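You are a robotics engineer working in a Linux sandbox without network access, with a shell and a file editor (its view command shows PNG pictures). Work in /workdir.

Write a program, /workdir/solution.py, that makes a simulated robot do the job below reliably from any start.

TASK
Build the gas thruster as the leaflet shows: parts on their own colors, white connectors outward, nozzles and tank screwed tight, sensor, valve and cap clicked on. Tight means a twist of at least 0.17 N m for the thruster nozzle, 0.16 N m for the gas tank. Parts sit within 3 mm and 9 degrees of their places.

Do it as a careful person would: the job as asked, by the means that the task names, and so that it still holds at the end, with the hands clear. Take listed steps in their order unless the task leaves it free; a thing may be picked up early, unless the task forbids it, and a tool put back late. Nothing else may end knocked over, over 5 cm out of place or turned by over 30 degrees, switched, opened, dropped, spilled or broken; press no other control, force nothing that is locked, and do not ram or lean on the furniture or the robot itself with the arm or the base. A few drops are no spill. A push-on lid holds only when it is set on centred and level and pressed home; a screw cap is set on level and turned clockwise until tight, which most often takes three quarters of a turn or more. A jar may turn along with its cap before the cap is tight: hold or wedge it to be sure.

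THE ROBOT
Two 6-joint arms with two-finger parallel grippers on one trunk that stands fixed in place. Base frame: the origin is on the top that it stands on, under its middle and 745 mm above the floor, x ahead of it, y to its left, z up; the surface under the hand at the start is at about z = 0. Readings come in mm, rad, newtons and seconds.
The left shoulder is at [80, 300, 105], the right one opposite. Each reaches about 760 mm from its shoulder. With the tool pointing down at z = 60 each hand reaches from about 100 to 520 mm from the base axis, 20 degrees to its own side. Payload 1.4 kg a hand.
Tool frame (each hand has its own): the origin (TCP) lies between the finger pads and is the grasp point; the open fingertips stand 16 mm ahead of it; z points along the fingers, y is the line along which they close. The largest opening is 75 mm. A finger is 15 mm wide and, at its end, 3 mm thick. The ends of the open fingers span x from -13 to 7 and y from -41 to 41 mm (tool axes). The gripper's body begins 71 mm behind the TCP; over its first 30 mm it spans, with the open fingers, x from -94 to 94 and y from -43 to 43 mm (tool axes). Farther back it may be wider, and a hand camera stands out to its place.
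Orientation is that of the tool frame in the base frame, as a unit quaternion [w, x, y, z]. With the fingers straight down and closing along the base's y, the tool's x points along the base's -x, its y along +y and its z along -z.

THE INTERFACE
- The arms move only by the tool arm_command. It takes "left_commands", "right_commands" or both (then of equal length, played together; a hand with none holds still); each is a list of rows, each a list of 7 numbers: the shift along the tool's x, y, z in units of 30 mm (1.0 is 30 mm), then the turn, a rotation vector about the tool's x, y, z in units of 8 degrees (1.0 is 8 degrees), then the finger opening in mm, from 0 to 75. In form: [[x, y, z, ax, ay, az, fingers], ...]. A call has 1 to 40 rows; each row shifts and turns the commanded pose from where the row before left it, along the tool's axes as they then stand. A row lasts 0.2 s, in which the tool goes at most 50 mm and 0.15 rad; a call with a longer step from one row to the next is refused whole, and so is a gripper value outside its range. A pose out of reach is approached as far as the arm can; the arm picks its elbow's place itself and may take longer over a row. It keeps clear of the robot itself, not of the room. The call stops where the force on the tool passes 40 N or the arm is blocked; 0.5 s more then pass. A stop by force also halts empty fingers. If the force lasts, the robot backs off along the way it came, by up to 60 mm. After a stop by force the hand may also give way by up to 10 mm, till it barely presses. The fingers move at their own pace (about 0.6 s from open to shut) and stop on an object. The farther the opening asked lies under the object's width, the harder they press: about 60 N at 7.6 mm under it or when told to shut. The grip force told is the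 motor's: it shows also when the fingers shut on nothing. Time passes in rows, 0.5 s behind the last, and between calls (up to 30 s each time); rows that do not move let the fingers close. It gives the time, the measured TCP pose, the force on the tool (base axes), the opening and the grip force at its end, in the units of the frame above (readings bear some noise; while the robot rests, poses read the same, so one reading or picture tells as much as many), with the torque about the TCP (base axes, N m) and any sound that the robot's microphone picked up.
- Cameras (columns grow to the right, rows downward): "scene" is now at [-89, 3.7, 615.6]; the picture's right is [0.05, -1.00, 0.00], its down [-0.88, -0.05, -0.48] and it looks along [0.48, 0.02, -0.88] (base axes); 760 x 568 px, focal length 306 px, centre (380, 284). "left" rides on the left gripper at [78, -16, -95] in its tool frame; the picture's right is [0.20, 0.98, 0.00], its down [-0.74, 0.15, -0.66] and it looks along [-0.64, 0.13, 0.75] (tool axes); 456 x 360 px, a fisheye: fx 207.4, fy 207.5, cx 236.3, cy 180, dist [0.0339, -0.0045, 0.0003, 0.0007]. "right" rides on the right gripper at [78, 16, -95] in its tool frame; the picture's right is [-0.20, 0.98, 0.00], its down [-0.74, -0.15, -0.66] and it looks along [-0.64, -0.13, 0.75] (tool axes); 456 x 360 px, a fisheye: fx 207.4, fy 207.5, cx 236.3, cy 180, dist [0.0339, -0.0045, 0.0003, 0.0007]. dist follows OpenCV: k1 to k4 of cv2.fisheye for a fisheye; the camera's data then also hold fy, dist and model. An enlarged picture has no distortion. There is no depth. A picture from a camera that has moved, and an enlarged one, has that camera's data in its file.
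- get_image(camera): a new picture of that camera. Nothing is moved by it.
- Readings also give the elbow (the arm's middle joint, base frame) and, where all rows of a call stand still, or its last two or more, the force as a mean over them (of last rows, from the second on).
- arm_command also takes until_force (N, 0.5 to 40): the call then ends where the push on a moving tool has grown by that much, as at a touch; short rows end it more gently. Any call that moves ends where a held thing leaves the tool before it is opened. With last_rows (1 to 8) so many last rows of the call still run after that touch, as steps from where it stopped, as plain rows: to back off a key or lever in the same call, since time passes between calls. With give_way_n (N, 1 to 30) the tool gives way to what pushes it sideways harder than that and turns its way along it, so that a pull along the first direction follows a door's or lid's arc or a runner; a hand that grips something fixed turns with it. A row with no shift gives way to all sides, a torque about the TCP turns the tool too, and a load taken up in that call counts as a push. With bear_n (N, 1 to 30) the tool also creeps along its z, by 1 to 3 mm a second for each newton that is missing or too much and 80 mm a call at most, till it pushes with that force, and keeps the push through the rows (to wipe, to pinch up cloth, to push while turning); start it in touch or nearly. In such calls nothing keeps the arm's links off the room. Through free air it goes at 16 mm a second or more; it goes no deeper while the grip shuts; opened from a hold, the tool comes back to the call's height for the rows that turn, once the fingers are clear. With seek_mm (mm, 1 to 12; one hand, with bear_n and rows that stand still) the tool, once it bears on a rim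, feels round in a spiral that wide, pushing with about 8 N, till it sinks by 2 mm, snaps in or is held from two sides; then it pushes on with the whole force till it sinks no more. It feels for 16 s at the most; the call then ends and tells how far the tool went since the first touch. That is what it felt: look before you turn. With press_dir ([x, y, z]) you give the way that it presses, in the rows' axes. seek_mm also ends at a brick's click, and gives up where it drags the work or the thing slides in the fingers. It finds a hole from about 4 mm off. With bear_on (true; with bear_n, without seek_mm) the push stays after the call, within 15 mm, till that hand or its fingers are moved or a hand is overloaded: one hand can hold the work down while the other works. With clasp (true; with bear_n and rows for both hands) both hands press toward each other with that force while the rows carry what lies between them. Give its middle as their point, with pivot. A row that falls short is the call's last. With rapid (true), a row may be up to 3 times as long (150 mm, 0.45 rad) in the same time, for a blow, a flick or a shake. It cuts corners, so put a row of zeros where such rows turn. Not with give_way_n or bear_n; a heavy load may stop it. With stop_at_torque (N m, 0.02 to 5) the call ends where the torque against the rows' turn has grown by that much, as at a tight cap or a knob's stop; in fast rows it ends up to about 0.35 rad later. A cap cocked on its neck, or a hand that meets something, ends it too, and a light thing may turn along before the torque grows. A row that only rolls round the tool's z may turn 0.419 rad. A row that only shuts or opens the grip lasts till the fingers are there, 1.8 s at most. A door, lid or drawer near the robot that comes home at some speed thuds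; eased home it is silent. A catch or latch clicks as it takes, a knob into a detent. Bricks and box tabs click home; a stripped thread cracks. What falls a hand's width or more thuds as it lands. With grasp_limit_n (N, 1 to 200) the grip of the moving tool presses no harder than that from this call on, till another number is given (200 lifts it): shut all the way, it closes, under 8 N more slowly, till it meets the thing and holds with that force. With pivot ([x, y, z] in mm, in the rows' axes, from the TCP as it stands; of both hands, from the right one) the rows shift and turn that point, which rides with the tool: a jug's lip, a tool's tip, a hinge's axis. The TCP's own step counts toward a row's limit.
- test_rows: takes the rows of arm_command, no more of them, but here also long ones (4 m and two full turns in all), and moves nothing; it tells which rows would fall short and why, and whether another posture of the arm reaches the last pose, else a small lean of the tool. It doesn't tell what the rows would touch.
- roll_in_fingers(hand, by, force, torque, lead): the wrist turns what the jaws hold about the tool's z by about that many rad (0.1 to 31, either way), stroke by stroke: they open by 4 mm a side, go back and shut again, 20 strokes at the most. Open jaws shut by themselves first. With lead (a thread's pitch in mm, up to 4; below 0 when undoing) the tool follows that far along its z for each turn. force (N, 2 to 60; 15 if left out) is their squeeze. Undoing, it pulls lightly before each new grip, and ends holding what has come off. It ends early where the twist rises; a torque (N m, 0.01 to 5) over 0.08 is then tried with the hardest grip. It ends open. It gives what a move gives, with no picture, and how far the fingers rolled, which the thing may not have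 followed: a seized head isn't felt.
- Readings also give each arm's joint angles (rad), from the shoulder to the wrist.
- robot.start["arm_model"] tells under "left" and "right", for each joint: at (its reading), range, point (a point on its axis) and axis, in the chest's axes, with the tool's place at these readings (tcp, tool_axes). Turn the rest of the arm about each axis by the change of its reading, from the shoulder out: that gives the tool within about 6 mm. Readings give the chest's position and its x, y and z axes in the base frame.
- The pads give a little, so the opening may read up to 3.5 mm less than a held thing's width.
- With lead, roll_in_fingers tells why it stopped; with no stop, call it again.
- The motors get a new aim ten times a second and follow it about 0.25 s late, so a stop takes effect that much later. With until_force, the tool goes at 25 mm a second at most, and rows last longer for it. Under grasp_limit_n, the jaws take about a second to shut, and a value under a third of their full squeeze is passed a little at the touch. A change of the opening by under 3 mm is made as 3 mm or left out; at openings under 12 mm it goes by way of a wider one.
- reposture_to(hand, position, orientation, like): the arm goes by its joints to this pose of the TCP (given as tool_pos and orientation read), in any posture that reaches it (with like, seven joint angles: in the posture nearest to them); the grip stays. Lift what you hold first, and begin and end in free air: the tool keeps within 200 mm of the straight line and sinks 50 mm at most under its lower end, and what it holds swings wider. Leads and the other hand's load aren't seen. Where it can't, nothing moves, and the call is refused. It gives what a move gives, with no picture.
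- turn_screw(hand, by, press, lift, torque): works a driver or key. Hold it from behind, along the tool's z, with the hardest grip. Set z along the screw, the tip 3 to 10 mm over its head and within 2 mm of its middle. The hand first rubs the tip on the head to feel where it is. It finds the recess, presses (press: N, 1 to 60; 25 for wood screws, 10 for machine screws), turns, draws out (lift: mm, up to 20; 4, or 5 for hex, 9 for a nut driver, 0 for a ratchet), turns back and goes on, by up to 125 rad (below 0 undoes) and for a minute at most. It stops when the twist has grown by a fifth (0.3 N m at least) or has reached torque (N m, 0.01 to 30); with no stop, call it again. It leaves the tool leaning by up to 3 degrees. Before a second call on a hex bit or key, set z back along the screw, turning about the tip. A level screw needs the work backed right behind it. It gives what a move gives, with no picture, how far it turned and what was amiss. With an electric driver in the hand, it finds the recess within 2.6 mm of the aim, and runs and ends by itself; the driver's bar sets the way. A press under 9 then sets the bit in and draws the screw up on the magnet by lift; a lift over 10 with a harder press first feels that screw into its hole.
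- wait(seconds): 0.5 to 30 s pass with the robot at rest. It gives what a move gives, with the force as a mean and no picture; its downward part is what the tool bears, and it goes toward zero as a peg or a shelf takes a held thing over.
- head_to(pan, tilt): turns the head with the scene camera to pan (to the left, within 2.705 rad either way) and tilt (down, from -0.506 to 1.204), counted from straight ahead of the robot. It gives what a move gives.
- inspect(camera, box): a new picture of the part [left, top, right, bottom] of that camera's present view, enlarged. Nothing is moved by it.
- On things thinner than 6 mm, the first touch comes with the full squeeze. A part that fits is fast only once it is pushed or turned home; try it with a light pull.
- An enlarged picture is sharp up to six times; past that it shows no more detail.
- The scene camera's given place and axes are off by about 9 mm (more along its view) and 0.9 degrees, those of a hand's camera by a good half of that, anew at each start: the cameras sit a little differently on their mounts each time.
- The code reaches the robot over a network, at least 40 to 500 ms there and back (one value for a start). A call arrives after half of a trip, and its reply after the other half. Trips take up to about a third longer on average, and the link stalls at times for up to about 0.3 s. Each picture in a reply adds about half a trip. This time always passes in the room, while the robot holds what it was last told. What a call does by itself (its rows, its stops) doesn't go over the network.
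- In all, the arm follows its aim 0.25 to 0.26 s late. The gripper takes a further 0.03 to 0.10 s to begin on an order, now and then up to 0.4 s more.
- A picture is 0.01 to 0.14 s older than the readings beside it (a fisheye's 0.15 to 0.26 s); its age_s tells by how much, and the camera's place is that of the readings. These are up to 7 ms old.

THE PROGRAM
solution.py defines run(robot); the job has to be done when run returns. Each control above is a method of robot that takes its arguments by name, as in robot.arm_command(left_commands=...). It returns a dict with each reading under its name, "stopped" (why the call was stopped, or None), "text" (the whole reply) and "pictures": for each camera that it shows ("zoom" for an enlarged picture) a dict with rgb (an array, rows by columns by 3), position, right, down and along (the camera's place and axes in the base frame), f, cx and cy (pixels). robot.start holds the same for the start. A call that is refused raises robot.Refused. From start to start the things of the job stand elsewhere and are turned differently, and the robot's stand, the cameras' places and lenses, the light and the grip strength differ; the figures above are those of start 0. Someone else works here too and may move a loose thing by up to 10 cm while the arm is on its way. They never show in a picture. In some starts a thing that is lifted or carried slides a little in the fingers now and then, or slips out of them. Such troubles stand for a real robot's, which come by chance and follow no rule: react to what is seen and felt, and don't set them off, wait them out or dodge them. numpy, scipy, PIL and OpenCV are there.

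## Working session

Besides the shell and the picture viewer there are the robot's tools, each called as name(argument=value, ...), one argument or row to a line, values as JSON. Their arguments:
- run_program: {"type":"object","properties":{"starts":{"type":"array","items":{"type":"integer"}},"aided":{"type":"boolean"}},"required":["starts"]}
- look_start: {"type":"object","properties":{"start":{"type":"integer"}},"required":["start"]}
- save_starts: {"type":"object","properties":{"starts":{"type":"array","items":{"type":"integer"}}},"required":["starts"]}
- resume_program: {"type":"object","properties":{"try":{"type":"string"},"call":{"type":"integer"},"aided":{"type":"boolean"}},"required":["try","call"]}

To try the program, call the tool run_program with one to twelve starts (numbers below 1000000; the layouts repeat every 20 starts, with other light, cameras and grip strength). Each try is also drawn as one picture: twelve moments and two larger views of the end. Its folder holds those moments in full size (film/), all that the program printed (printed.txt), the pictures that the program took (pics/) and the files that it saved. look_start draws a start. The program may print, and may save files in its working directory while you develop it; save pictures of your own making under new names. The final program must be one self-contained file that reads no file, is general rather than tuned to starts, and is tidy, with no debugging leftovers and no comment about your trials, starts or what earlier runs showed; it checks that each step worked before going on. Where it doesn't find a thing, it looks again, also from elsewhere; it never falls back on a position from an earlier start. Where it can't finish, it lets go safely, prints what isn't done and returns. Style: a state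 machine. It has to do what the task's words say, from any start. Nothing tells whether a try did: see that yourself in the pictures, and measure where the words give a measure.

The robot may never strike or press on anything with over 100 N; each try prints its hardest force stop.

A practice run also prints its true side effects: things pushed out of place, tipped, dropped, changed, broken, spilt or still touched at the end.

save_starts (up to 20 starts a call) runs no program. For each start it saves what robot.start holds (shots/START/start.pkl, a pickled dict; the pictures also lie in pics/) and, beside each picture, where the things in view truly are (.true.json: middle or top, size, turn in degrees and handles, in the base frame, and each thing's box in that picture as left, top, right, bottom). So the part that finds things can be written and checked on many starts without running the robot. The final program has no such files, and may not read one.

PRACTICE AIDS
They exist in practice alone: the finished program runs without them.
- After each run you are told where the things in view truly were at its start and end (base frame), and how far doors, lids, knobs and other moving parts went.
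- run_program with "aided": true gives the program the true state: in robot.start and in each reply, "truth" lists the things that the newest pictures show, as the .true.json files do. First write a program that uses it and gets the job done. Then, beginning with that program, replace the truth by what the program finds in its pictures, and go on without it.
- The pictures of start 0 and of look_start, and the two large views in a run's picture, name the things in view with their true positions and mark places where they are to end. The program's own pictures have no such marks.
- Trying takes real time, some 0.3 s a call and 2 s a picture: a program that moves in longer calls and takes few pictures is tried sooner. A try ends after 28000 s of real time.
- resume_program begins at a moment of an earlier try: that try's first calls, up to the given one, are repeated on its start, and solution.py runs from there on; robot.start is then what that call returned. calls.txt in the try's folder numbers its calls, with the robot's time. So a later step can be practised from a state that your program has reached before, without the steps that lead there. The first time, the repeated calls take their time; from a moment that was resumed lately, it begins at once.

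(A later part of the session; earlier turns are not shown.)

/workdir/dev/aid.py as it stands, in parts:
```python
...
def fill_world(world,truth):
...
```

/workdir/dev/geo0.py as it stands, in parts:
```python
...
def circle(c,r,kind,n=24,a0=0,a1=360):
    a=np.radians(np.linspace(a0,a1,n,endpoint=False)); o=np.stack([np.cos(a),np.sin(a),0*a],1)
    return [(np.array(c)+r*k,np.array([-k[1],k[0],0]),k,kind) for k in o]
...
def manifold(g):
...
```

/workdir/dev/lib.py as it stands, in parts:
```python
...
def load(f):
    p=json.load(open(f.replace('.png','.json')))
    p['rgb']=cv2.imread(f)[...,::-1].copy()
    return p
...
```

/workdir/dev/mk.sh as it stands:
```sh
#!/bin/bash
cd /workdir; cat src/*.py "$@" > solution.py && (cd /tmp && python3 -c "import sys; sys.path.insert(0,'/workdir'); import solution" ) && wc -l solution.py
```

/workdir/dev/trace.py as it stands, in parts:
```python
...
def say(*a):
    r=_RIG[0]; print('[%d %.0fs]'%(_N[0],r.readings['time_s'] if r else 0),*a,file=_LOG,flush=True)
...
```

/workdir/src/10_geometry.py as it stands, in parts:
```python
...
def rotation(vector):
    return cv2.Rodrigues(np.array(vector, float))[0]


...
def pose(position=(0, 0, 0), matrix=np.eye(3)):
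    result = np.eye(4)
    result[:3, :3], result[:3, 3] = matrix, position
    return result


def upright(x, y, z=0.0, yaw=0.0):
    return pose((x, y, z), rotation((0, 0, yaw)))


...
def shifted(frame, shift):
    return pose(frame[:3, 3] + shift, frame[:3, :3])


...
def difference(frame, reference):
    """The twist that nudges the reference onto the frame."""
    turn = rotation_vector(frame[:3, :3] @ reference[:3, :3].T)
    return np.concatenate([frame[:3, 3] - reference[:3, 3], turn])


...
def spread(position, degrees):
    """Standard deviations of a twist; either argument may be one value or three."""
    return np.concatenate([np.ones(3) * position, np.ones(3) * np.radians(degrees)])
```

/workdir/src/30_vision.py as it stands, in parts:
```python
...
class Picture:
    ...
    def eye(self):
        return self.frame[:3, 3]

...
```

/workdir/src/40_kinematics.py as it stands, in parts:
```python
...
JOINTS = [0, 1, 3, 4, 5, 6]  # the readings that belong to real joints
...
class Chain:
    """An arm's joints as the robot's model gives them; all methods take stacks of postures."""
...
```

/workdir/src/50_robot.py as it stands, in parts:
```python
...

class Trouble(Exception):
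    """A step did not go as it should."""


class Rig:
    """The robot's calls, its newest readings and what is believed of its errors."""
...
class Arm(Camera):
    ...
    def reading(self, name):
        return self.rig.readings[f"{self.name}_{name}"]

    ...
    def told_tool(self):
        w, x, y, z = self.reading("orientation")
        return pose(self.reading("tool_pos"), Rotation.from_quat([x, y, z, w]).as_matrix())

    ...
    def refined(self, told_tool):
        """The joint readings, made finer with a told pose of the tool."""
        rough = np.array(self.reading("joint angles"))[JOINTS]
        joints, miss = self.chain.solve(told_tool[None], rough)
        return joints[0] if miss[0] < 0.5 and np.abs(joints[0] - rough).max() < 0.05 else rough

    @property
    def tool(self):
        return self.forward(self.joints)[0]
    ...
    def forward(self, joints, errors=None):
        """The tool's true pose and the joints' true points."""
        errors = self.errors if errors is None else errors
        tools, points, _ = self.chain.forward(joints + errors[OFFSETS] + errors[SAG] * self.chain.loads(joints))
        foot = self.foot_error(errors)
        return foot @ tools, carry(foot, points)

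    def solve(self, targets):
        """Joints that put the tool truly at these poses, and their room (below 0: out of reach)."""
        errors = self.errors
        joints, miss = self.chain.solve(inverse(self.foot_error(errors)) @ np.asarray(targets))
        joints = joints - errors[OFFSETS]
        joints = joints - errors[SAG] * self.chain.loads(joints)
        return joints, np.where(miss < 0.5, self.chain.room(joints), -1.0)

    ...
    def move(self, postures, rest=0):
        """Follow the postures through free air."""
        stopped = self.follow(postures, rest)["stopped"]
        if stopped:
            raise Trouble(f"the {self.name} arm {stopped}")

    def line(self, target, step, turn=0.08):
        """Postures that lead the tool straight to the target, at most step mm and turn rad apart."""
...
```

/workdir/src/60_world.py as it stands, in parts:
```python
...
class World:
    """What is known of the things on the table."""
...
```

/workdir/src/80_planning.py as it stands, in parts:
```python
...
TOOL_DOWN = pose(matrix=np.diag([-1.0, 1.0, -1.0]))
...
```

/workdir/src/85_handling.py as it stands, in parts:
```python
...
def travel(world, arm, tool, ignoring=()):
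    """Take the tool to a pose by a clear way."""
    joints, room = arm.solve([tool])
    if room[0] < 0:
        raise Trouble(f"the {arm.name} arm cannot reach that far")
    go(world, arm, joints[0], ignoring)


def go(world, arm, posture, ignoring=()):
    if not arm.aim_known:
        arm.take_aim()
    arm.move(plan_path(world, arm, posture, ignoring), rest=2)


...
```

```bash
cd /workdir; cat dev/aid.py dev/trace.py dev/e8.py dev/e12.py dev/lib.py dev/p0.py
```

```text
# ======== dev only
np.set_printoptions(precision=2,suppress=True,linewidth=170)
TRUE={'thruster manifold':MANIFOLD,'blue valve coil':BLUE_COIL,'green valve coil':GREEN_COIL,'bronze filter':FILTER,'heater collar':COLLAR,'thruster nozzle':NOZZLE,'gas tank':TANK,'pressure sensor':SENSOR,'relief valve':VALVE,'fill port cap':CAP}
def true_frame(t):
    a=np.radians(t['yaw']); c=np.array(t['centre'],float)
    if 'coil' in t['name']: c=c-4.5*heading(a)
    return upright(c[0],c[1],t['foot_top_z'][0],a)
def fill_world(world,truth):
    for t in truth:
        if t['name'] in TRUE:
            th=Thing(world,TRUE[t['name']],true_frame(t),1.0)
            if th.kind is MANIFOLD: world.manifold=th
            else: world.parts.append(th); world.seen.append(th.centre)
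        if t['name']=='leaflet' and t['size'][0]>400 and abs(t['centre'][1])<500 and t['centre'][0]>300:
            a=np.radians(t['yaw']+90); F=upright(*(np.array(t['centre'])-96.5*heading(a))[:2],0,a)
            world.fixtures+=[b.at(F) for b in LEAFLET_BULKS]

# ======== dev tracing
import pickle, time as _time
_LOG=open('log.txt','w'); _N=[0]; _RIG=[None]
def say(*a):
    r=_RIG[0]; print('[%d %.0fs]'%(_N[0],r.readings['time_s'] if r else 0),*a,file=_LOG,flush=True)
_call=Rig.call
def _traced(self,name,**k):
    _RIG[0]=self; _N[0]+=1
    r=_call(self,name,**k)
    if 'truth' in r: self.truth=r['truth']
    extra={a:b for a,b in r.items() if not a.startswith(('left','right','chest','head','stopped in')) and 'of its own' not in a and a not in('pictures','truth','text','time_s','stopped')}
    if r.get('stopped') or extra or any(x in k for x in('bear_n','stop_at_torque','until_force')):
        say('   *',name,{a:b for a,b in k.items() if not a.endswith('commands')},r.get('stopped'),extra)
    self.last=r
    return r
Rig.call=_traced
def _overlay(pic,shape,frame,blockers,tag):
    im=np.clip(pic.rgb,0,255).astype(np.uint8).copy()
    P,N,C,u,st=pic.trace(shape,frame,blockers)
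    if len(u):
        off,s=find_edges(pic,u,unit(st),C,3)
        for a,o,k in zip(u,off,s): cv2.circle(im,tuple(np.int32(a)),1,(255,0,255) if abs(o)<1.2 and k>.015 else (0,255,255),-1)
    cv2.putText(im,tag,(3,14),0,.5,(255,255,0),1)
    cv2.imwrite('o_%04d.jpg'%_N[0],im[...,::-1])
_fit=fit
def fit(pics,shape,frame,dev,blockers=(),*a,**k):
    f=_fit(pics,shape,frame,dev,blockers,*a,**k)
    if getattr(fit,'n',-1)!=_N[0] or f.support>fit.last.support:
        if pics[0].camera.name!='scene': _overlay(pics[0],shape,f.frame,blockers,'%d s%.2f n%d'%(_N[0],f.support,f.count))
        fit.last=f; fit.n=_N[0]
    return f
def tw(t): return np.r_[t[:3],np.degrees(t[3:])]
_check=check
def check(world,arm,thing,*a,**k):
    b=thing.frame
    try: f=_check(world,arm,thing,*a,**k)
    except Trouble as e: say('check FAILED',thing.kind.name,e); raise
    say('check',arm.name,thing.kind.name,'s%.2f n%d'%(fit.last.support,fit.last.count),'moved',tw(difference(thing.frame,b))[[0,1,5]],'local',tw(difference(f,thing.frame))); return f
_check_load=check_load
def check_load(world,arm,*a,**k):
    g=arm.grip
    try: r=_check_load(world,arm,*a,**k)
    except Trouble as e: say('load FAILED',e); raise
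    say('load',arm.load.kind.name,'s%.2f n%d'%(fit.last.support,fit.last.count),'gap',arm.reading('finger_gap'),'at',arm.grip[:3,3],'change',tw(difference(arm.grip,g))); return r

def state(arm,place,tag):
    F=inverse(place)@arm.tool@arm.grip
    say(tag,'foot',F[:3,3],'lean',np.degrees(F[:2,2]),'yaw %.1f'%np.degrees(yaw_of(F)),'F',arm.reading('wrist_force'),'T',arm.reading('wrist_torque'),'gap',arm.reading('finger_gap'))
def bring(world,kind,seat,entry,top,arm,strokes=False,tilts=(0,)):
    place=world.manifold.frame@seat; best=None
    for p in world.parts:
        if p.kind is not kind or p.seat is not None: continue
        G=all_grasps(kind,tilts,kind.levels[:1])
        A=find_holds(world,p,p.frame,G); Bq=find_holds(world,p,place,G,entry,strokes)
        for k in A:
            if k in Bq and k[0] is arm and (best is None or A[k].cost+Bq[k].cost<best[0]): best=(A[k].cost+Bq[k].cost,p,A[k],Bq[k])
    if best is None: say('no way',kind.name); return None
    _,p,a,b=best; say('== ',kind.name,a.grasp.tilt,a.grasp.spin,b.grasp.spin,np.degrees(b.stroke))
    pick(world,p,a)
    if kind.round:
        seat=seat@upright(0,0,0,np.radians(b.grasp.spin-a.grasp.spin))
    travel(world,arm,align(world,arm,seat,entry,world.manifold.frame))
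    M=check(world,arm,world.manifold,5,.3); check_load(world,arm)
    arm.slide(align(world,arm,seat,top+3,M),3.0,rest=1); state(arm,M@seat,'slid')
    left=arm.settle(align(world,arm,seat,top+2,M),0.4,5); state(arm,M@seat,'settled')
    return p,seat,M,b
def leave(world,arm,p,seat,M,up=45):
    arm.set_fingers(p.kind.width+8); state(arm,M@seat,'opened')
    arm.load=None; p.seat=seat; arm.take_aim()
    arm.slide(shifted(arm.tool,up*UP),8,rest=2)
    pic=arm.look(p.centre,.75*max(p.kind.height,p.kind.width)+8)
    f=fit([pic],p.kind.shape,p.frame,spread((2,2,6),(3,3,.01 if p.kind.round else 5)),world.blockers(pic,p),(24,16,10,7,5,3,3))
    say('seen',f.support,tw(difference(f.frame,p.frame)),[ (t['centre'],t['yaw'],t['tilt'],t['foot_top_z']) for t in world.rig.truth if TRUE.get(t['name']) is p.kind and np.linalg.norm(np.array(t['centre'][:2])-p.centre[:2])<20])
def begin(robot,i):
    rig=Rig(robot); world=World(rig); fill_world(world,robot.start['truth'])
    for a in rig.arms:
        go(world,a,np.array([a.joints[0],-.4,1.9,1.2,np.pi/2,0]))
    arm=rig.arms[i]; say('calibrated',calibrate(world,arm))
    return rig,world,arm
def about(point,angle): return pose(point)@upright(0,0,0,angle)@pose(-point)
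def turn(arm,point,angle,step=.12,**o):
    if not arm.aim_known: arm.take_aim()
    tool=arm.tool; n=math.ceil(abs(angle)/step)
    P,room=arm.solve([about(point,-angle*k/n)@tool for k in range(n+1)])
    return arm.follow(P[1:]+DEAD_BAND*np.clip(np.diff(P,axis=0)/.002,-1,1),**o)
def dither(arm,target,bias=0):
    q=arm.solve([target])[0][0]+bias
    arm.move([q+a*DEAD_BAND for a in np.repeat([2.2,-1.9,1.6,-1.3,1.0,-.7,0],1)],rest=1)
    return q-arm.joints
def dither2(arm,target,bias=0):
    q=arm.solve([target])[0][0]+bias
    arm.move([q+a*DEAD_BAND for a in np.repeat([2.0,-1.65,1.3,-1.0,.7,0],2)],rest=0)
    return q-arm.joints
def truth(world,arm,p):
    pic=arm.look(p.centre,.75*max(p.kind.height,p.kind.width)+4)
    say('   truth',[ (t['name'][-8:],t['centre'],t['yaw'],t['tilt'],t['foot_top_z']) for t in world.rig.truth if t['name']=='thruster manifold' or TRUE.get(t['name']) is p.kind and np.linalg.norm(np.array(t['centre'][:2])-p.centre[:2])<25])
def insert(world,arm,S,goal,rows):
    for k in range(4):
        arm.press(-UP,5,rows=rows,**({'seek_mm':4} if k%2 else {})); state(arm,S,'pressed')
        if (inverse(S)@arm.tool@arm.grip)[2,3]<goal: break
def screw_test(world,arm,p,seat,M,b,strokes,pitch):
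    rig=world.rig; total=0; S=M@seat; w=p.kind.width
    start=arm.tool; g=arm.grip; ang=min(b.stroke,np.radians(150))
    for k in range(strokes):
        y0=yaw_of(arm.tool@arm.grip); t0=rig.readings['time_s']
        o=dict(bear_n=5,press_dir=arm.row_direction(-UP)) if k==0 else {}
        r=turn(arm,S[:3,3],ang,stop_at_torque=.15,**o)
        d=(y0-yaw_of(arm.tool@arm.grip)+.2)%math.tau-.2; total+=d
        state(arm,S,'turn %.0f'%np.degrees(total))
        if r['stopped']:
            truth(world,arm,p)
            for j in range(10):
                y0=yaw_of(arm.tool@arm.grip); r=turn(arm,S[:3,3],.025,.025,rest=2); total+=wrap(y0-yaw_of(arm.tool@arm.grip)); state(arm,S,'fine %.1f'%np.degrees(total))
                if j%3==0: truth(world,arm,p)
                if j==3 and abs(arm.reading('wrist_torque')[2])<.15: break
            else: return
        arm.set_fingers(w+8); arm.load=None; p.seat=seat
        if not arm.aim_known: arm.take_aim()
        T=shifted(start,-pitch*total/math.tau*UP)
        P=arm.solve([about(S[:3,3],-a)@T for a in np.linspace(d,0,max(2,math.ceil(d/.13)+1))])[0]
        arm.move(P[1:]+DEAD_BAND*np.clip(np.diff(P,axis=0)/.002,-1,1),rest=1)
        if k%2: truth(world,arm,p)
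        state2=tw(difference(arm.tool,T)); arm.set_fingers(0); arm.load=p; p.seat=None; say('    regrip',state2,tw(difference(arm.tool,T))[:3],arm.reading('finger_gap'),'%.1fs'%(rig.readings['time_s']-t0))
def run(robot):
    m=[t for t in robot.start['truth'] if t['name']=='thruster manifold'][0]
    rig,world,arm=begin(robot,int(m['centre'][1]<0))
    for x,y in STEMS['blue']+STEMS['green']:
        r=bring(world,BLUE_COIL if x<0 else GREEN_COIL,upright(x,y,14,0 if x>0 else np.pi),42,33,arm,tilts=(0,12))
        if not r: continue
        p,seat,M,b=r
        T=align(world,arm,seat,38,M)
        for f in(dither,dither2,dither,dither2):
            arm.slide(shifted(T,np.random.uniform(-3,3,3)*(1,1,0)+3*UP)); e=f(arm,T); say(f.__name__,e*1e3,tw(difference(arm.tool,T)))
            e=f(arm,T,e); say('   again',e*1e3,tw(difference(arm.tool,T)))
        arm.slide(align(world,arm,seat,34,M),2,rest=1); state(arm,M@seat,'down')
        insert(world,arm,M@seat,1.5,12)
        leave(world,arm,p,seat,M)
        r=bring(world,NOZZLE,upright(x,y,38),20,9,arm,True,tilts=(0,12))
        if not r: break
        p,seat,M,b=r
        insert(world,arm,M@seat,5.5,5)
        screw_test(world,arm,p,seat,M,b,16,1)
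        leave(world,arm,p,seat,M)
        break
    check(world,arm,world.manifold,25,1)
    r=bring(world,CAP,upright(*STUDS['cap'],14),20,10,arm,tilts=(0,12))
    if r:
        p,seat,M,b=r
        for f in(5,16,22,28): arm.press(-UP,f,rows=8); state(arm,M@seat,'pressed %d'%f)
        leave(world,arm,p,seat,M)
    r=bring(world,FILTER,upright(0,0,14),24,14,arm,tilts=(0,12))
    if r:
        p,seat,M,b=r
        insert(world,arm,M@seat,1.5,8)
        leave(world,arm,p,seat,M)
    r=bring(world,TANK,upright(0,0,14),45,36,arm,True,tilts=(0,12,24))
    if r:
        p,seat,M,b=r
        insert(world,arm,M@seat,9,14)
        screw_test(world,arm,p,seat,M,b,16,1.5)
        leave(world,arm,p,seat,M,60)
        check(world,arm,world.manifold,25,1)
        r=bring(world,COLLAR,upright(0,0,34),86,78,arm,tilts=(0,12,24,-12))
        if r:
            p,seat,M,b=r
            insert(world,arm,M@seat,1.5,25)
            leave(world,arm,p,seat,M,90)
import glob,sys,json,pickle,os
for _f in sorted(glob.glob('/workdir/src/*.py')): exec(compile(open(_f).read(),_f,'exec'))
np.set_printoptions(precision=2,suppress=True,linewidth=170)
def load(f):
    p=json.load(open(f.replace('.png','.json')))
    p['rgb']=cv2.imread(f)[...,::-1].copy()
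    return p
def overlay(pic,items,S=2,blockers=()):
    im=cv2.resize(np.clip(pic.rgb,0,255).astype(np.uint8),None,fx=S,fy=S,interpolation=cv2.INTER_CUBIC)
    for shape,frame in items:
        P,N,C,u,st=pic.trace(shape,frame,blockers)
        if len(u)==0: continue
        off,s=find_edges(pic,u,unit(st),C,3)
        for a,o,k in zip(u,off,s):
            cv2.circle(im,tuple(np.int32(a*S)),1,(255,0,255) if abs(o)<1.2 and k>.015 else (0,255,255),-1)
    return im
def sheet(ims,cols,size=None,out='/workdir/pics/a.png',labels=None):
    size=size or max(ims[0].shape[:2]); rows=(len(ims)+cols-1)//cols
    h=max(int(im.shape[0]*size/max(im.shape[:2])) for im in ims)
    W=np.zeros((rows*h,cols*size,3),np.uint8)
    for k,im in enumerate(ims):
        s=size/max(im.shape[:2]); im=cv2.resize(im,(int(im.shape[1]*s),int(im.shape[0]*s)),interpolation=cv2.INTER_AREA)
        if labels: cv2.putText(im,str(labels[k]),(3,14),0,.5,(255,255,0),1)
        W[(k//cols)*h:,(k%cols)*size:][:im.shape[0],:im.shape[1]]=im
    cv2.imwrite(out,W[...,::-1])
exec(open('/workdir/dev/lib.py').read()); exec(open('/workdir/dev/aid.py').read())
import time
def offline(s):
    class R: start=pickle.load(open(f'shots/{s}/start.pkl','rb'))
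    rig=Rig(R); w=World(rig); T=json.load(open(f'shots/{s}/pics/000_scene.true.json'))['things']
    fill_world(w,T); return w
def park_offline(w):
    for a in w.rig.arms:
        q=np.array([a.joints[0],-.4,1.9,1.2,np.pi/2,0]); T=a.chain.forward(q)[0]; x,y,z,ww=Rotation.from_matrix(T[:3,:3]).as_quat()
        w.rig.readings={**w.rig.readings,a.name+'_tool_pos':T[:3,3],a.name+'_orientation':[ww,x,y,z],a.name+'_joint angles':np.insert(q,2,0)}
SEATS=[(k,upright(x,y,14,0 if x>0 else np.pi),42) for k,c in((BLUE_COIL,'blue'),(GREEN_COIL,'green')) for x,y in STEMS[c]]
SEATS+=[(NOZZLE,upright(x,y,38),20) for c in STEMS for x,y in STEMS[c]]
SEATS+=[(k,upright(*STUDS[k.name],14),20) for k in(CAP,VALVE,SENSOR)]+[(FILTER,upright(0,0,14),25),(TANK,upright(0,0,14),45),(COLLAR,upright(0,0,34),86)]
if __name__=='__main__':
  for s in range(20):
    w=offline(s); park_offline(w); t=time.time(); out=[]; pk=[]
    for p in w.parts:
        H=find_holds(w,p,p.frame,all_grasps(p.kind,TILTS,p.kind.levels))
        if H: h=min(H.values(),key=lambda h:h.cost); pk.append(f'{h.arm.name[0]}{h.grasp.tilt}'+(f'({h.cost:.0f})' if h.cost>4 else ''))
        else: pk.append('NONE:'+p.kind.name)
    for k,seat,entry in SEATS:
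        p=next((p for p in w.parts if p.kind is k and p.seat is None),None)
        if p is None: p=Thing(w,k,upright(900,0)); w.parts.append(p)
        H=find_holds(w,p,w.manifold.frame@seat,all_grasps(k,(0,12,24,36,-12,-24),k.levels[:1]),entry,k in(NOZZLE,TANK)); p.seat=seat
        if H: h=min(H.values(),key=lambda h:h.cost); out.append(f'{h.arm.name[0]}{h.grasp.tilt}'+(f'/{np.degrees(h.stroke):.0f}' if h.stroke else '')+f'({h.cost:.0f})')
        else: out.append('NONE')
    print(s,'%.1fs'%(time.time()-t),len(w.fixtures),*out); print('      pick',*pk)
```

View /workdir/start0/pics/000_scene.png

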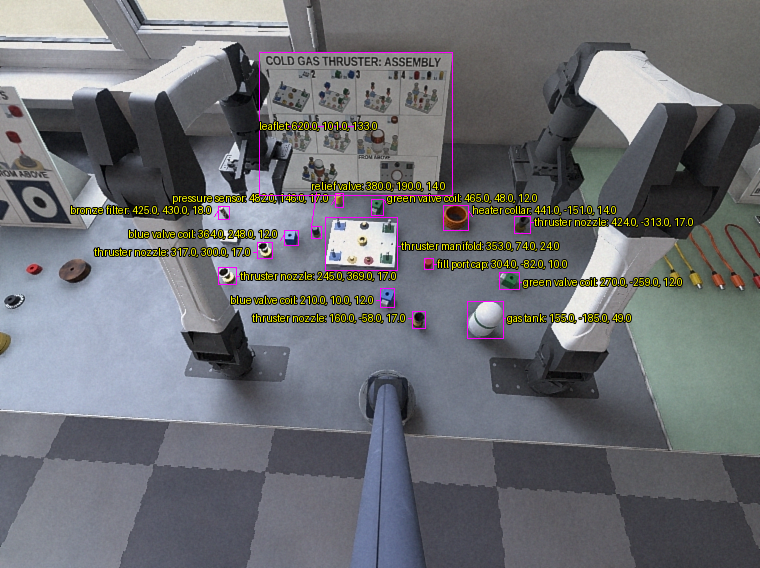

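```bash
cd /workdir; ls runs/014_start7 | head -80; ls runs/014_start7/pics | head -20; ls pics | head -50; python3 - <<'E'
import json
T=json.load(open('shots/0/pics/000_scene.true.json'))
for t in T['things']: print(t)
E
```

```text
calls.txt
film
film.png
log.txt
o_0006.jpg
o_0008.jpg
o_0010.jpg
o_0012.jpg
o_0014.jpg
o_0016.jpg
o_0018.jpg
o_0020.jpg
o_0022.jpg
o_0030.jpg
o_0032.jpg
o_0033.jpg
o_0057.jpg
o_0059.jpg
o_0066.jpg
o_0068.jpg
o_0069.jpg
o_0142.jpg
o_0143.jpg
o_0145.jpg
o_0151.jpg
o_0153.jpg
o_0154.jpg
o_0168.jpg
o_0170.jpg
o_0178.jpg
o_0180.jpg
o_0181.jpg
o_0192.jpg
o_0194.jpg
o_0204.jpg
o_0206.jpg
o_0207.jpg
o_0285.jpg
o_0286.jpg
pics
printed.txt
solution.py
000_left.json
000_left.png
000_right.json
000_right.png
000_scene.json
000_scene.png
007_zoom.json
007_zoom.png
010_zoom.json
010_zoom.png
012_zoom.json
012_zoom.png
015_zoom.json
015_zoom.png
017_zoom.json
017_zoom.png
020_zoom.json
020_zoom.png
022_zoom.json
022_zoom.png
a.png
b.png
c.png
lay0.png
lay12.png
lay16.png
lay4.png
lay8.png
leaf.png
plan.png
{'name': 'thruster manifold', 'centre': [353.0, 74.0, 24.0], 'size': [160.0, 130.0, 47.0], 'yaw': -91.0, 'tilt': 0, 'foot_top_z': [0.0, 47.0], 'box': [325, 217, 397, 270]}
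{'name': 'blue valve coil', 'centre': [364.0, 248.0, 12.0], 'size': [33.0, 24.0, 24.0], 'yaw': 1.0, 'tilt': 0, 'foot_top_z': [0.0, 24.0], 'box': [284, 230, 298, 245]}
{'name': 'blue valve coil', 'centre': [210.0, 10.0, 12.0], 'size': [33.0, 24.0, 24.0], 'yaw': 163.0, 'tilt': 0, 'foot_top_z': [0.0, 24.0], 'box': [380, 288, 394, 307]}
{'name': 'green valve coil', 'centre': [465.0, 48.0, 12.0], 'size': [33.0, 24.0, 24.0], 'yaw': 161.0, 'tilt': 0, 'foot_top_z': [0.0, 24.0], 'box': [371, 199, 383, 215]}
{'name': 'green valve coil', 'centre': [270.0, -259.0, 12.0], 'size': [33.0, 24.0, 24.0], 'yaw': 58.0, 'tilt': 0, 'foot_top_z': [0.0, 24.0], 'box': [499, 272, 519, 289]}
{'name': 'bronze filter', 'centre': [425.0, 430.0, 18.0], 'size': [12.0, 12.0, 36.0], 'yaw': -13.0, 'tilt': 0, 'foot_top_z': [0.0, 36.0], 'box': [218, 206, 229, 219]}
{'name': 'heater collar', 'centre': [441.0, -151.0, 14.0], 'size': [56.0, 56.0, 28.0], 'yaw': -121.0, 'tilt': 0, 'foot_top_z': [0.0, 28.0], 'box': [443, 205, 468, 230]}
{'name': 'thruster nozzle', 'centre': [317.0, 300.0, 17.0], 'size': [24.0, 24.0, 34.0], 'yaw': -169.0, 'tilt': 0, 'foot_top_z': [0.0, 34.0], 'box': [257, 242, 272, 258]}
{'name': 'thruster nozzle', 'centre': [245.0, 369.0, 17.0], 'size': [24.0, 24.0, 34.0], 'yaw': 15.0, 'tilt': 0, 'foot_top_z': [0.0, 34.0], 'box': [218, 267, 236, 284]}
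{'name': 'thruster nozzle', 'centre': [160.0, -58.0, 17.0], 'size': [24.0, 24.0, 34.0], 'yaw': -139.0, 'tilt': 0, 'foot_top_z': [0.0, 34.0], 'box': [412, 311, 425, 328]}
{'name': 'thruster nozzle', 'centre': [424.0, -313.0, 17.0], 'size': [24.0, 24.0, 34.0], 'yaw': -108.0, 'tilt': 0, 'foot_top_z': [0.0, 34.0], 'box': [514, 216, 530, 233]}
{'name': 'gas tank', 'centre': [155.0, -185.0, 49.0], 'size': [56.0, 56.0, 98.0], 'yaw': 10.0, 'tilt': 0, 'foot_top_z': [0.0, 98.0], 'box': [467, 301, 503, 338]}
{'name': 'pressure sensor', 'centre': [482.0, 146.0, 17.0], 'size': [18.0, 18.0, 33.0], 'yaw': 150.0, 'tilt': 0, 'foot_top_z': [0.0, 33.0], 'box': [335, 193, 343, 207]}
{'name': 'relief valve', 'centre': [380.0, 190.0, 14.0], 'size': [18.0, 18.0, 28.0], 'yaw': -137.0, 'tilt': 0, 'foot_top_z': [0.0, 28.0], 'box': [311, 226, 321, 238]}
{'name': 'fill port cap', 'centre': [304.0, -82.0, 10.0], 'size': [18.0, 18.0, 19.0], 'yaw': -146.0, 'tilt': 0, 'foot_top_z': [0.0, 19.0], 'box': [424, 258, 433, 269]}
{'name': 'leaflet', 'centre': [620.0, 101.0, 133.0], 'size': [420.0, 193.0, 265.0], 'yaw': -89.0, 'tilt': 0, 'foot_top_z': [0.0, 265.0], 'box': [259, 52, 452, 195]}
```

```bash
cd /workdir; cat dev/fr.py; cat dev/e6.py | head -40; python3 - <<'E'
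exec(open('/workdir/dev/lib.py').read())
for s in (0,3,7):
    st=pickle.load(open(f'shots/{s}/start.pkl','rb'))
    print(st['arm_model']['left'])
    c=Chain(st,'left'); w,x,y,z=st['left_orientation']
    T=pose(st['left_tool_pos'],Rotation.from_quat([x,y,z,w]).as_matrix())
    print(difference(c.forward(np.array(st['left_joint angles'])[JOINTS])[0],T)*[1,1,1,1e3,1e3,1e3], st['chest position'])
E
```

```text
exec(open('/workdir/dev/lib.py').read())
sys.path.insert(0,'dev'); import base
st=pickle.load(open('shots/0/start.pkl','rb')); C=Chain(st,'right')
O=pickle.load(open('runs/007_start0/fr.pkl','rb'))
qc=C.solve(np.array([pose(p,R) for p,R,r,t in O]))[0]; qm=np.array([np.array(r['right_joint angles'])[JOINTS] for p,R,r,t in O])
W=np.full((1200,1800,3),255,np.uint8)
for j in range(6):
    for a,sl in enumerate((slice(0,len(O)//2),slice(len(O)//2,None))):
        m=qc[sl,j].mean()
        for q,c in((qc,(255,0,0)),(qm,(0,0,255))):
            pts=np.int32([[a*900+10+i*16,100+200*j-(v-m)*2500] for i,v in enumerate(q[sl,j])]); cv2.polylines(W,[pts],0,c,1)
            for p in pts: cv2.circle(W,tuple(p),2,c,-1)
cv2.imwrite('pics/b.png',W)
print(np.percentile((qc-qm)*1000,[5,25,50,75,95],axis=0))
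def run(robot):
    b=B(robot); h='right'; K=Kin(robot.start,h)
    def rep(h,p,R):
        x,y,z,w=Rot.from_matrix(R).as_quat()
        try:
            r=b.call('reposture_to',hand=h,position=[float(v) for v in p],orientation=[float(v) for v in(w,x,y,z)]); return True
        except robot.Refused as e: print('refused',str(e)[:100]); return False
    rep('left',[250,330,150],down()@rotv([0,-.2,0]))
    rep(h,[300,-200,200],down(.5)@rotv([0,-.6,0]))
    sc=b.call('get_image',camera='scene')['pictures']['scene']
    M=np.array([353,74,20.]); u,v=project(sc,M)[0]; b.call('inspect',camera='scene',box=[int(u-64),int(v-48),int(u+64),int(v+48)])
    p=np.array([270,90,330.]); s=p-sc['position']; s/=np.linalg.norm(s); z=np.array([0,1.,0]); z-=s*(s@z); z/=np.linalg.norm(z)
    R0=np.array([s,np.cross(z,s),z]).T
    for g in(75,24):
        for roll in(0,np.pi/2,-np.pi/2,.8):
            R=R0@rotv([0,0,roll])
            if rep(h,p,R):
                b.cmd(h,[[0,0,0,0,0,0,g]]*4); p1,R=pose(b.r,h)
                u,v=project(sc,p1+R@[-15,0,-55])[0]
                b.call('inspect',camera='scene',box=[int(u-100),int(v-75),int(u+100),int(v+75)])
                u,v=project(sc,p1+R@[-15,0,-130])[0]
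                if g==75: b.call('inspect',camera='scene',box=[int(u-160),int(v-120),int(u+160),int(v+120)])
    b.save()
{'at': [0.00698, 0.45012, 0.0, 1.33413, 1.38335, 1.56923, 0.0075], 'range': [[-2.58309, 3.01942], [-1.53589, 2.05949], [0.0, 0.0], [0.03491, 3.05433], [-1.53589, 1.53589], [0.03491, 3.10669], [-2.05949, 2.05949]], 'point': [[60.0, 300.0, -40.9], [80.0, 299.8, 0.0], [80.0, 299.8, 0.0], [194.9, 299.0, 237.7], [447.0, 297.3, 244.5], [484.6, 297.0, 169.5], [444.2, 297.3, 135.2]], 'axis': [[0.0, 0.0, -1.0], [0.007, 1.0, 0.0], [0.0, 0.0, 0.0], [0.007, 1.0, 0.0], [0.007, 1.0, 0.0], [0.9996, -0.007, -0.0259], [0.0259, 0.0014, 0.9997]], 'slides': [False, False, False, False, False, False, False], 'tcp': [396.8, 297.1, 5.4], 'tool_axes': [[-0.9997, -0.0005, 0.0259], [-0.0005, 1.0, -0.0014], [-0.0259, -0.0014, -0.9997]]}
[ 0.11  0.18  0.4   0.36 -0.7  -0.02] [0.0, 0.2, 105.2]
{'at': [0.00681, 0.45029, 0.0, 1.33256, 1.38056, 1.56591, 0.00646], 'range': [[-2.58309, 3.01942], [-1.53589, 2.05949], [0.0, 0.0], [0.03491, 3.05433], [-1.53589, 1.53589], [0.03491, 3.10669], [-2.05949, 2.05949]], 'point': [[60.0, 300.0, -40.9], [80.0, 299.8, 0.0], [80.0, 299.8, 0.0], [194.9, 299.1, 237.7], [447.0, 297.4, 244.8], [484.9, 297.1, 170.0], [444.6, 297.2, 135.5]], 'axis': [[0.0, 0.0, -1.0], [0.0068, 1.0, 0.0], [0.0, 0.0, 0.0], [0.0068, 1.0, 0.0], [0.0068, 1.0, 0.0], [0.9997, -0.0068, -0.0219], [0.0219, 0.0048, 0.9997]], 'slides': [False, False, False, False, False, False, False], 'tcp': [397.8, 296.6, 5.5], 'tool_axes': [[-0.9998, 0.0003, 0.0219], [0.0002, 1.0, -0.0048], [-0.0219, -0.0048, -0.9997]]}
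[-0.31 -0.07  0.22  1.3   0.49  0.08] [-0.1, 0.0, 105.1]
{'at': [0.00646, 0.45239, 0.0, 1.32593, 1.38387, 1.56608, 0.00698], 'range': [[-2.58309, 3.01942], [-1.53589, 2.05949], [0.0, 0.0], [0.03491, 3.05433], [-1.53589, 1.53589], [0.03491, 3.10669], [-2.05949, 2.05949]], 'point': [[60.0, 300.0, -40.9], [80.0, 299.8, 0.0], [80.0, 299.8, 0.0], [195.4, 299.1, 237.5], [447.5, 297.5, 245.7], [485.5, 297.3, 170.9], [445.2, 297.3, 136.4]], 'axis': [[0.0, 0.0, -1.0], [0.0064, 1.0, 0.0], [0.0, 0.0, 0.0], [0.0064, 1.0, 0.0], [0.0064, 1.0, 0.0], [0.9998, -0.0064, -0.0206], [0.0207, 0.0047, 0.9998]], 'slides': [False, False, False, False, False, False, False], 'tcp': [398.5, 296.7, 6.4], 'tool_axes': [[-0.9998, -0.0006, 0.0207], [-0.0007, 1.0, -0.0047], [-0.0207, -0.0047, -0.9998]]}
[-0.05  0.    0.02  1.23  0.51  0.12] [0.0, 0.1, 105.0]
```

```bash
cd /workdir; python3 - <<'E'
import re
s=open('src/50_robot.py').read()
s=s.replace('''        rough = np.array(self.reading("joint angles"))[JOINTS]
        joints, miss = self.chain.solve(told_tool[None], rough)
        return joints[0] if miss[0] < 0.5 and np.abs(joints[0] - rough).max() < 0.05 else rough
''','''        rough = np.array(self.reading("joint angles"))[JOINTS]
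        tool, points, axes = self.chain.forward(rough)
        gains = np.hstack([np.cross(axes, tool[:3, 3] - points), axes]) / READING_NOISE
        error = difference(told_tool, tool) / READING_NOISE
        return rough + np.linalg.solve(gains @ gains.T + np.eye(6) / JOINT_NOISE ** 2, gains @ error)
''')
s=s.replace('''

class Trouble(Exception):''','''READING_NOISE, JOINT_NOISE = spread(0.1, 0.06), 0.0005


class Trouble(Exception):''',1)
open('src/50_robot.py','w').write(s)
E
cat > dev/e13.py <<'E'
def run(robot):
    rig=Rig(robot); world=World(rig); fill_world(world,robot.start['truth'])
    for a in rig.arms:
        go(world,a,np.array([a.joints[0],-.4,1.9,1.2,np.pi/2,0]))
    rng=np.random.default_rng(1); D=[]
    m=world.manifold.frame; arm=rig.arms[int(m[1,3]<0)]
    for (dx,dy,sp) in ((0,0,0),(-60,40,.6),(50,-40,-.5)):
        b=math.atan2(m[1,3]-arm.chain.foot[1],m[0,3]-arm.chain.foot[0])
        T=upright(m[0,3]+dx,m[1,3]+dy,95,b+sp)@TOOL_DOWN@pose(matrix=rotation((0,-.2,0)))
        try: travel(world,arm,T)
        except Trouble as e: say(e); continue
        f=np.array([4,6,6,5,4.5,4.5])/1e3; slack=np.zeros(6)
        for k in range(9):
            goal=arm.solve([shifted(T,rng.uniform(-2,2,3))])[0][0]; G=arm.forward(goal)[0]; out=[]
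            for it in range(5):
                e=goal-arm.joints; way=np.sign(e)*(np.abs(e)>.0004)
                step=np.where(way!=0,e+way*f-slack,0); slack=np.clip(slack+step,-f,f)
                arm.move([arm.aim+step],rest=1)
                D.append((arm.aim.copy(),arm.joints,goal,np.array(arm.reading('joint angles'))[JOINTS],arm.reading('wrist_force'),arm.reading('wrist_torque')))
                out.append(np.linalg.norm(difference(G,arm.tool)[:3]))
            say(np.array(out),(arm.aim-arm.joints)*1e3,way)
    pickle.dump(D,open('fr.pkl','wb'))
E
dev/mk.sh dev/aid.py dev/trace.py dev/e13.py
```

```text
1460 solution.py
```

run_program(
  starts=[2,7,16],
  aided=true,
)

```text
start 2: the program ran to its end; ended at 204 s after 142 calls; force stops 0; side effects: none; picture: runs/015_start2/film.png
truly, at the start (base frame, mm): thruster manifold middle [204.0, 79.0, 24.0], turned -66.0 degrees; blue valve coil middle [323.0, 559.0, 12.0], turned -114.0 degrees; blue valve coil middle [414.0, 204.0, 12.0], turned -179.0 degrees; green valve coil middle [233.0, 278.0, 12.0], turned 72.0 degrees; green valve coil middle [451.0, 275.0, 12.0], turned -115.0 degrees; bronze filter middle [188.0, 290.0, 18.0], turned 141.0 degrees; heater collar middle [258.0, -155.0, 14.0], turned -143.0 degrees; thruster nozzle middle [380.0, 585.0, 17.0], turned -153.0 degrees; thruster nozzle middle [412.0, 407.0, 17.0], turned 130.0 degrees; thruster nozzle middle [337.0, 113.0, 17.0], turned -19.0 degrees; thruster nozzle middle [352.0, 222.0, 17.0], turned -8.0 degrees; gas tank middle [499.0, -139.0, 49.0], turned -149.0 degrees; pressure sensor middle [339.0, 359.0, 17.0], turned 7.0 degrees; relief valve middle [405.0, 106.0, 14.0], turned 107.0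 degrees; fill port cap middle [415.0, 49.0, 10.0], turned 128.0 degrees; leaflet middle [629.0, 170.0, 133.0], turned -90.0 degrees
truly, at the end (base frame, mm): thruster manifold middle [204.0, 79.0, 24.0], turned -66.0 degrees; blue valve coil middle [323.0, 559.0, 12.0], turned -114.0 degrees; blue valve coil middle [414.0, 204.0, 12.0], turned -179.0 degrees; green valve coil middle [233.0, 278.0, 12.0], turned 72.0 degrees; green valve coil middle [451.0, 275.0, 12.0], turned -115.0 degrees; bronze filter middle [188.0, 290.0, 18.0], turned 141.0 degrees; heater collar middle [258.0, -155.0, 14.0], turned -143.0 degrees; thruster nozzle middle [380.0, 585.0, 17.0], turned -153.0 degrees; thruster nozzle middle [412.0, 407.0, 17.0], turned 130.0 degrees; thruster nozzle middle [337.0, 113.0, 17.0], turned -19.0 degrees; thruster nozzle middle [352.0, 222.0, 17.0], turned -8.0 degrees; gas tank middle [499.0, -139.0, 49.0], turned -149.0 degrees; pressure sensor middle [339.0, 359.0, 17.0], turned 7.0 degrees; relief valve middle [405.0, 106.0, 14.0], turned 107.0 degrees; fill port cap middle [415.0, 49.0, 10.0], turned 128.0 degrees; yellow plug middle [293.0, -538.0, 7.0], turned -90.0 degrees

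start 7: the program ran to its end; ended at 150 s after 142 calls; force stops 0; side effects: none; picture: runs/015_start7/film.png
truly, at the start (base frame, mm): thruster manifold middle [400.0, 210.0, 24.0], turned 9.0 degrees; blue valve coil middle [339.0, 595.0, 12.0], turned -39.0 degrees; blue valve coil middle [411.0, 349.0, 12.0], turned -101.0 degrees; green valve coil middle [239.0, 58.0, 12.0], turned 133.0 degrees; green valve coil middle [237.0, 129.0, 12.0], turned 9.0 degrees; bronze filter middle [263.0, 400.0, 18.0], turned 20.0 degrees; heater collar middle [111.0, -36.0, 14.0], turned 104.0 degrees; thruster nozzle middle [308.0, 93.0, 17.0], turned -139.0 degrees; thruster nozzle middle [382.0, 428.0, 17.0], turned 33.0 degrees; thruster nozzle middle [141.0, 103.0, 17.0], turned 148.0 degrees; thruster nozzle middle [368.0, 59.0, 17.0], turned 124.0 degrees; gas tank middle [454.0, 24.0, 49.0], turned -134.0 degrees; pressure sensor middle [496.0, 437.0, 17.0], turned -154.0 degrees; relief valve middle [261.0, 319.0, 14.0], turned -151.0 degrees; fill port cap middle [253.0, 197.0, 10.0], turned 120.0 degrees; leaflet middle [629.0, 170.0, 133.0], turned -90.0 degrees
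truly, at the end (base frame, mm): thruster manifold middle [400.0, 210.0, 24.0], turned 9.0 degrees; blue valve coil middle [339.0, 595.0, 12.0], turned -39.0 degrees; blue valve coil middle [411.0, 349.0, 12.0], turned -101.0 degrees; green valve coil middle [239.0, 58.0, 12.0], turned 133.0 degrees; green valve coil middle [237.0, 129.0, 12.0], turned 9.0 degrees; bronze filter middle [263.0, 400.0, 18.0], turned 20.0 degrees; heater collar middle [111.0, -36.0, 14.0], turned 104.0 degrees; thruster nozzle middle [308.0, 93.0, 17.0], turned -139.0 degrees; thruster nozzle middle [382.0, 428.0, 17.0], turned 33.0 degrees; thruster nozzle middle [141.0, 103.0, 17.0], turned 148.0 degrees; thruster nozzle middle [368.0, 59.0, 17.0], turned 124.0 degrees; gas tank middle [454.0, 24.0, 49.0], turned -134.0 degrees; relief valve middle [261.0, 319.0, 14.0], turned -151.0 degrees; fill port cap middle [253.0, 197.0, 10.0], turned 120.0 degrees; leaflet middle [629.0, 170.0, 133.0], turned -90.0 degrees; yellow plug middle [293.0, -538.0, 7.0], turned -90.0 degrees

start 16: the program ran to its end; ended at 172 s after 142 calls; force stops 0; side effects: none; picture: runs/015_start16/film.png
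truly, at the start (base frame, mm): thruster manifold middle [384.0, -116.0, 24.0], turned -123.0 degrees; blue valve coil middle [324.0, 51.0, 12.0], turned 19.0 degrees; blue valve coil middle [142.0, 104.0, 12.0], turned 94.0 degrees; green valve coil middle [602.0, -237.0, 12.0], turned 74.0 degrees; green valve coil middle [634.0, -283.0, 12.0], turned 42.0 degrees; bronze filter middle [181.0, -142.0, 18.0], turned 83.0 degrees; heater collar middle [486.0, -511.0, 14.0], turned 60.0 degrees; thruster nozzle middle [300.0, -259.0, 17.0], turned 128.0 degrees; thruster nozzle middle [244.0, -221.0, 17.0], turned 35.0 degrees; thruster nozzle middle [466.0, -347.0, 17.0], turned 118.0 degrees; thruster nozzle middle [366.0, -354.0, 17.0], turned 86.0 degrees; gas tank middle [519.0, -307.0, 49.0], turned 149.0 degrees; pressure sensor middle [126.0, -158.0, 17.0], turned 37.0 degrees; relief valve middle [342.0, 102.0, 14.0], turned -100.0 degrees; leaflet middle [607.0, -1.0, 133.0], turned -45.0 degrees
truly, at the end (base frame, mm): thruster manifold middle [384.0, -116.0, 24.0], turned -123.0 degrees; blue valve coil middle [324.0, 51.0, 12.0], turned 19.0 degrees; blue valve coil middle [142.0, 104.0, 12.0], turned 94.0 degrees; green valve coil middle [602.0, -237.0, 12.0], turned 74.0 degrees; green valve coil middle [634.0, -283.0, 12.0], turned 42.0 degrees; bronze filter middle [181.0, -142.0, 18.0], turned 83.0 degrees; heater collar middle [486.0, -511.0, 14.0], turned 60.0 degrees; thruster nozzle middle [300.0, -259.0, 17.0], turned 128.0 degrees; thruster nozzle middle [244.0, -221.0, 17.0], turned 35.0 degrees; thruster nozzle middle [466.0, -347.0, 17.0], turned 118.0 degrees; thruster nozzle middle [366.0, -354.0, 17.0], turned 86.0 degrees;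 gas tank middle [519.0, -307.0, 49.0], turned 149.0 degrees; pressure sensor middle [126.0, -158.0, 17.0], turned 37.0 degrees; relief valve middle [342.0, 102.0, 14.0], turned -100.0 degrees; fill port cap middle [502.0, -400.0, 10.0], turned 102.0 degrees; leaflet middle [607.0, -1.0, 133.0], turned -45.0 degrees
```

```bash
cd /workdir; for s in 2 7 16; do cut -c1-130 runs/015_start$s/log.txt | sed -n '1,14p'; echo; done
```

```text
[10 18s] [3.07 2.31 2.1  2.09 1.45] [-6.1  -7.81  5.32 -5.64  1.89 -1.04] [-1. -1.  1. -1.  1. -1.]
[15 24s] [0.82 0.55 0.27 0.62 1.08] [ 0.56  7.52 -6.87  4.54 -2.25 -0.49] [ 1.  1. -1.  1.  1.  1.]
[20 31s] [0.19 3.01 4.68 2.72 1.95] [-3.63  5.18 -5.85 -1.57 -4.18 -5.34] [-1.  1. -1. -1. -1. -1.]
[25 38s] [1.9  1.82 2.46 3.15 2.75] [-6.69  6.98 -0.38  8.14  2.75  2.58] [-1.  1.  1.  1.  1.  1.]
[30 45s] [2.27 2.52 2.31 1.98 1.74] [-0.9   2.55 -3.51 -4.2  -2.34 -4.13] [-1.  1. -1. -1.  0. -1.]
[35 52s] [0.95 1.56 2.28 2.15 3.97] [-4.67 -1.78  2.52 -2.46 -5.57 -4.14] [-1. -1.  1.  1. -1. -1.]
[40 59s] [1.7  2.3  2.38 1.22 0.57] [-1.07  2.99 -5.12  2.06 -1.58  4.6 ] [-1.  1. -1.  1. -1.  1.]
[45 66s] [1.86 2.33 2.6  3.06 2.35] [ 0.12  7.63 -7.85 -1.22  2.99 -0.23] [-1.  1. -1. -1.  1. -1.]
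[50 73s] [1.09 1.71 1.84 2.   0.74] [  5.9    8.77 -11.99   8.1    1.05   5.64] [ 1. -0. -1.  1.  1.  1.]
[56 82s] [2.87 2.55 1.76 2.65 2.48] [ 0.56 -0.28 -7.54  3.83  1.23  0.09] [ 1. -1. -1.  1.  1. -1.]
[61 89s] [2.38 2.32 1.93 3.11 3.03] [ 5.56  1.6  -3.79 -3.33  0.09 10.45] [-1.  1. -1. -1. -1.  1.]
[66 96s] [2.59 2.33 1.56 1.85 2.63] [-4.65 -1.64 -0.83 -2.02 -4.99  0.47] [-1. -1. -1.  1. -1. -1.]
[71 103s] [1.52 0.76 1.16 3.21 3.73] [ 2.84 -0.8  -6.23 -3.84 -5.43  3.79] [-1. -1. -1. -1. -1. -1.]
[76 110s] [1.29 2.36 3.57 3.82 4.73] [ 6.59 10.19  2.69 -3.18 -1.29  7.52] [ 1.  1.  1.  1. -1.  1.]

[10 14s] [3.55 3.1  2.52 2.13 3.2 ] [-3.11 -0.45  2.23 -5.48  3.93 -2.6 ] [-1.  1. -1. -1.  1. -1.]
[15 19s] [2.38 2.95 2.97 2.64 3.02] [ 2.68  0.93  7.35 -1.38 -0.5   3.73] [ 1.  1.  1.  1. -1.  1.]
[20 24s] [1.64 2.06 1.94 2.54 3.23] [ 2.   -3.86 -7.07 -4.4   8.51  4.61] [-1.  0. -1. -1.  1. -0.]
[25 29s] [1.97 1.71 1.82 1.99 2.2 ] [ 2.5  -6.56 -3.6   0.5  -1.2   1.1 ] [ 1. -1. -1.  1. -1.  1.]
[30 34s] [3.01 3.42 3.34 2.46 1.62] [-2.77  8.78 -6.14 -0.8  -4.39 -5.01] [-1.  1. -1. -1. -1. -1.]
[35 39s] [1.94 1.71 0.82 1.3  1.99] [-4.24  6.45  1.07 -1.03 -3.51 -3.26] [-1. -0.  1. -1. -1. -1.]
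[40 44s] [2.35 2.94 1.54 2.45 3.34] [ 2.78 -2.52 -3.45  4.15 -2.41  1.97] [ 1. -1.  1.  1. -1.  1.]
[45 49s] [3.84 2.28 4.4  6.36 2.85] [ 0.21  4.99 -8.76  2.07  2.82 -0.26] [-1. -0. -1.  0.  1. -1.]
[50 54s] [0.98 1.45 3.51 2.19 1.66] [ 3.87 -1.82 -3.04  2.63 -0.24  3.63] [ 1. -1.  1. -1. -1.  1.]
[56 62s] [1.8  2.7  3.6  4.05 2.22] [ 0.31 -2.02 -3.12  9.97  3.66  1.41] [ 1. -1.  1.  1.  1.  1.]
[61 66s] [2.68 2.56 3.1  1.78 1.19] [-3.29  4.6  -7.78  6.49  0.61 -2.21] [-1.  1. -1.  1. -1. -1.]
[66 72s] [2.24 2.52 3.62 4.79 3.53] [-1.86  1.98 -2.94 -2.89  1.03 -5.22] [-1.  1. -1. -1.  1. -1.]
[71 77s] [3.99 2.68 1.92 1.49 0.97] [ 2.75 -0.02  0.46 -1.34 -2.83  1.65] [ 1.  1. -1.  1. -1.  1.]
[76 82s] [1.67 1.85 2.05 2.95 1.94] [ -3.28   2.61 -10.68   7.39   4.02  -3.44] [-1. -0. -1.  1.  1. -1.]

[10 15s] [1.6  0.9  0.75 1.59 1.62] [-0.44 -8.16  5.91 -4.02 -4.69 -5.07] [ 1. -1.  1. -1. -1. -1.]
[15 21s] [3.34 1.33 1.62 2.99 5.17] [-7.15 -5.3  -2.45  6.25 -5.21 -4.74] [-1. -1.  1.  1. -1. -1.]
[20 26s] [4.5  4.45 5.01 2.66 3.71] [ 1.03 -6.56 -4.4  -2.27 -5.9   4.24] [ 1.  0. -1. -1. -1.  1.]
[25 32s] [2.97 3.63 3.75 3.6  4.98] [-5.16 -5.25 -6.72 10.16 -7.44 -2.64] [-1. -1.  1.  1. -1. -1.]
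[30 38s] [3.77 2.55 2.01 0.75 0.94] [ -4.33   9.46 -11.38   0.76  -8.44  -1.78] [-1.  1. -1. -1. -1. -1.]
[35 44s] [2.36 1.82 2.68 4.08 3.82] [-0.11 -6.87  2.66  2.01 -4.   -5.61] [ 1. -1.  1.  1. -1. -1.]
[40 50s] [2.65 2.64 1.38 4.23 3.03] [ 0.43 -4.63 -2.94  4.31  0.42  3.77] [ 1. -1.  1. -1.  1.  1.]
[45 55s] [2.65 2.77 2.24 3.39 2.89] [ 2.23  1.23  0.62 -2.81  3.15  5.68] [ 1.  1. -1.  1.  1.  1.]
[50 61s] [1.55 0.82 1.54 2.57 2.79] [-2.51  9.58 -9.4   0.24 -6.49 -2.46] [-1.  1. -1. -1. -1. -1.]
[56 70s] [2.29 2.1  3.87 4.2  1.45] [ 2.42  4.35  3.81 -0.76 -8.25  1.07] [ 1.  1.  1. -1. -1.  1.]
[61 75s] [1.78 0.84 1.35 2.96 1.54] [ -5.61 -10.63   8.    -7.39   0.01   1.92] [-1. -1.  1. -1.  1.  1.]
[66 81s] [1.5  2.35 1.28 0.91 2.26] [ 1.92  6.75 -7.48  3.56 -2.96  0.18] [ 1.  1. -1.  1. -1. -1.]
[71 87s] [1.97 1.75 2.59 4.3  5.07] [ 1.52 -1.35 -4.99 -1.89  4.35  4.16] [ 1.  0. -1. -1.  1.  1.]
[76 93s] [4.65 2.96 2.9  2.72 2.12] [-2.75  5.76  3.78  0.77 -0.19  4.88] [-1. -0.  1.  1. -1.  1.]
```

```bash
cd /workdir; cat > dev/fr2.py <<'E'
import pickle,sys,numpy as np,cv2
D=pickle.load(open(sys.argv[1],'rb')); a,b=int(sys.argv[2]),int(sys.argv[3]); D=D[a:b]
aim=np.array([d[0] for d in D]); q=np.array([d[1] for d in D]); goal=np.array([d[2] for d in D]); raw=np.array([d[3] for d in D])
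W=np.full((1200,1500,3),255,np.uint8); dx=1480//len(D)
for j in range(6):
    m=goal[:,j].mean()
    for k in range(-20,21,5): cv2.line(W,(0,100+200*j-int(k*4.5)),(1500,100+200*j-int(k*4.5)),(230,230,230),1)
    for v,c in((goal,(0,180,0)),(aim,(255,0,0)),(q,(0,0,255))):
        pts=np.int32([[10+i*dx,100+200*j-(x-m)*4500] for i,x in enumerate(v[:,j])]); cv2.polylines(W,[pts],0,c,1)
        for p in pts: cv2.circle(W,tuple(p),2,c,-1)
cv2.imwrite('pics/b.png',W)
print(np.std(q-raw,axis=0)*1e3,np.mean(q-raw,axis=0)*1e3)
E
python3 dev/fr2.py runs/015_start7/fr.pkl 0 45
```

```text
[0.47783966 0.41230666 0.35726931 0.30443092 0.30910595 0.23163249] [ 0.06493924  0.07268534 -0.05570378 -0.06567048 -0.00872677  0.04733283]
```

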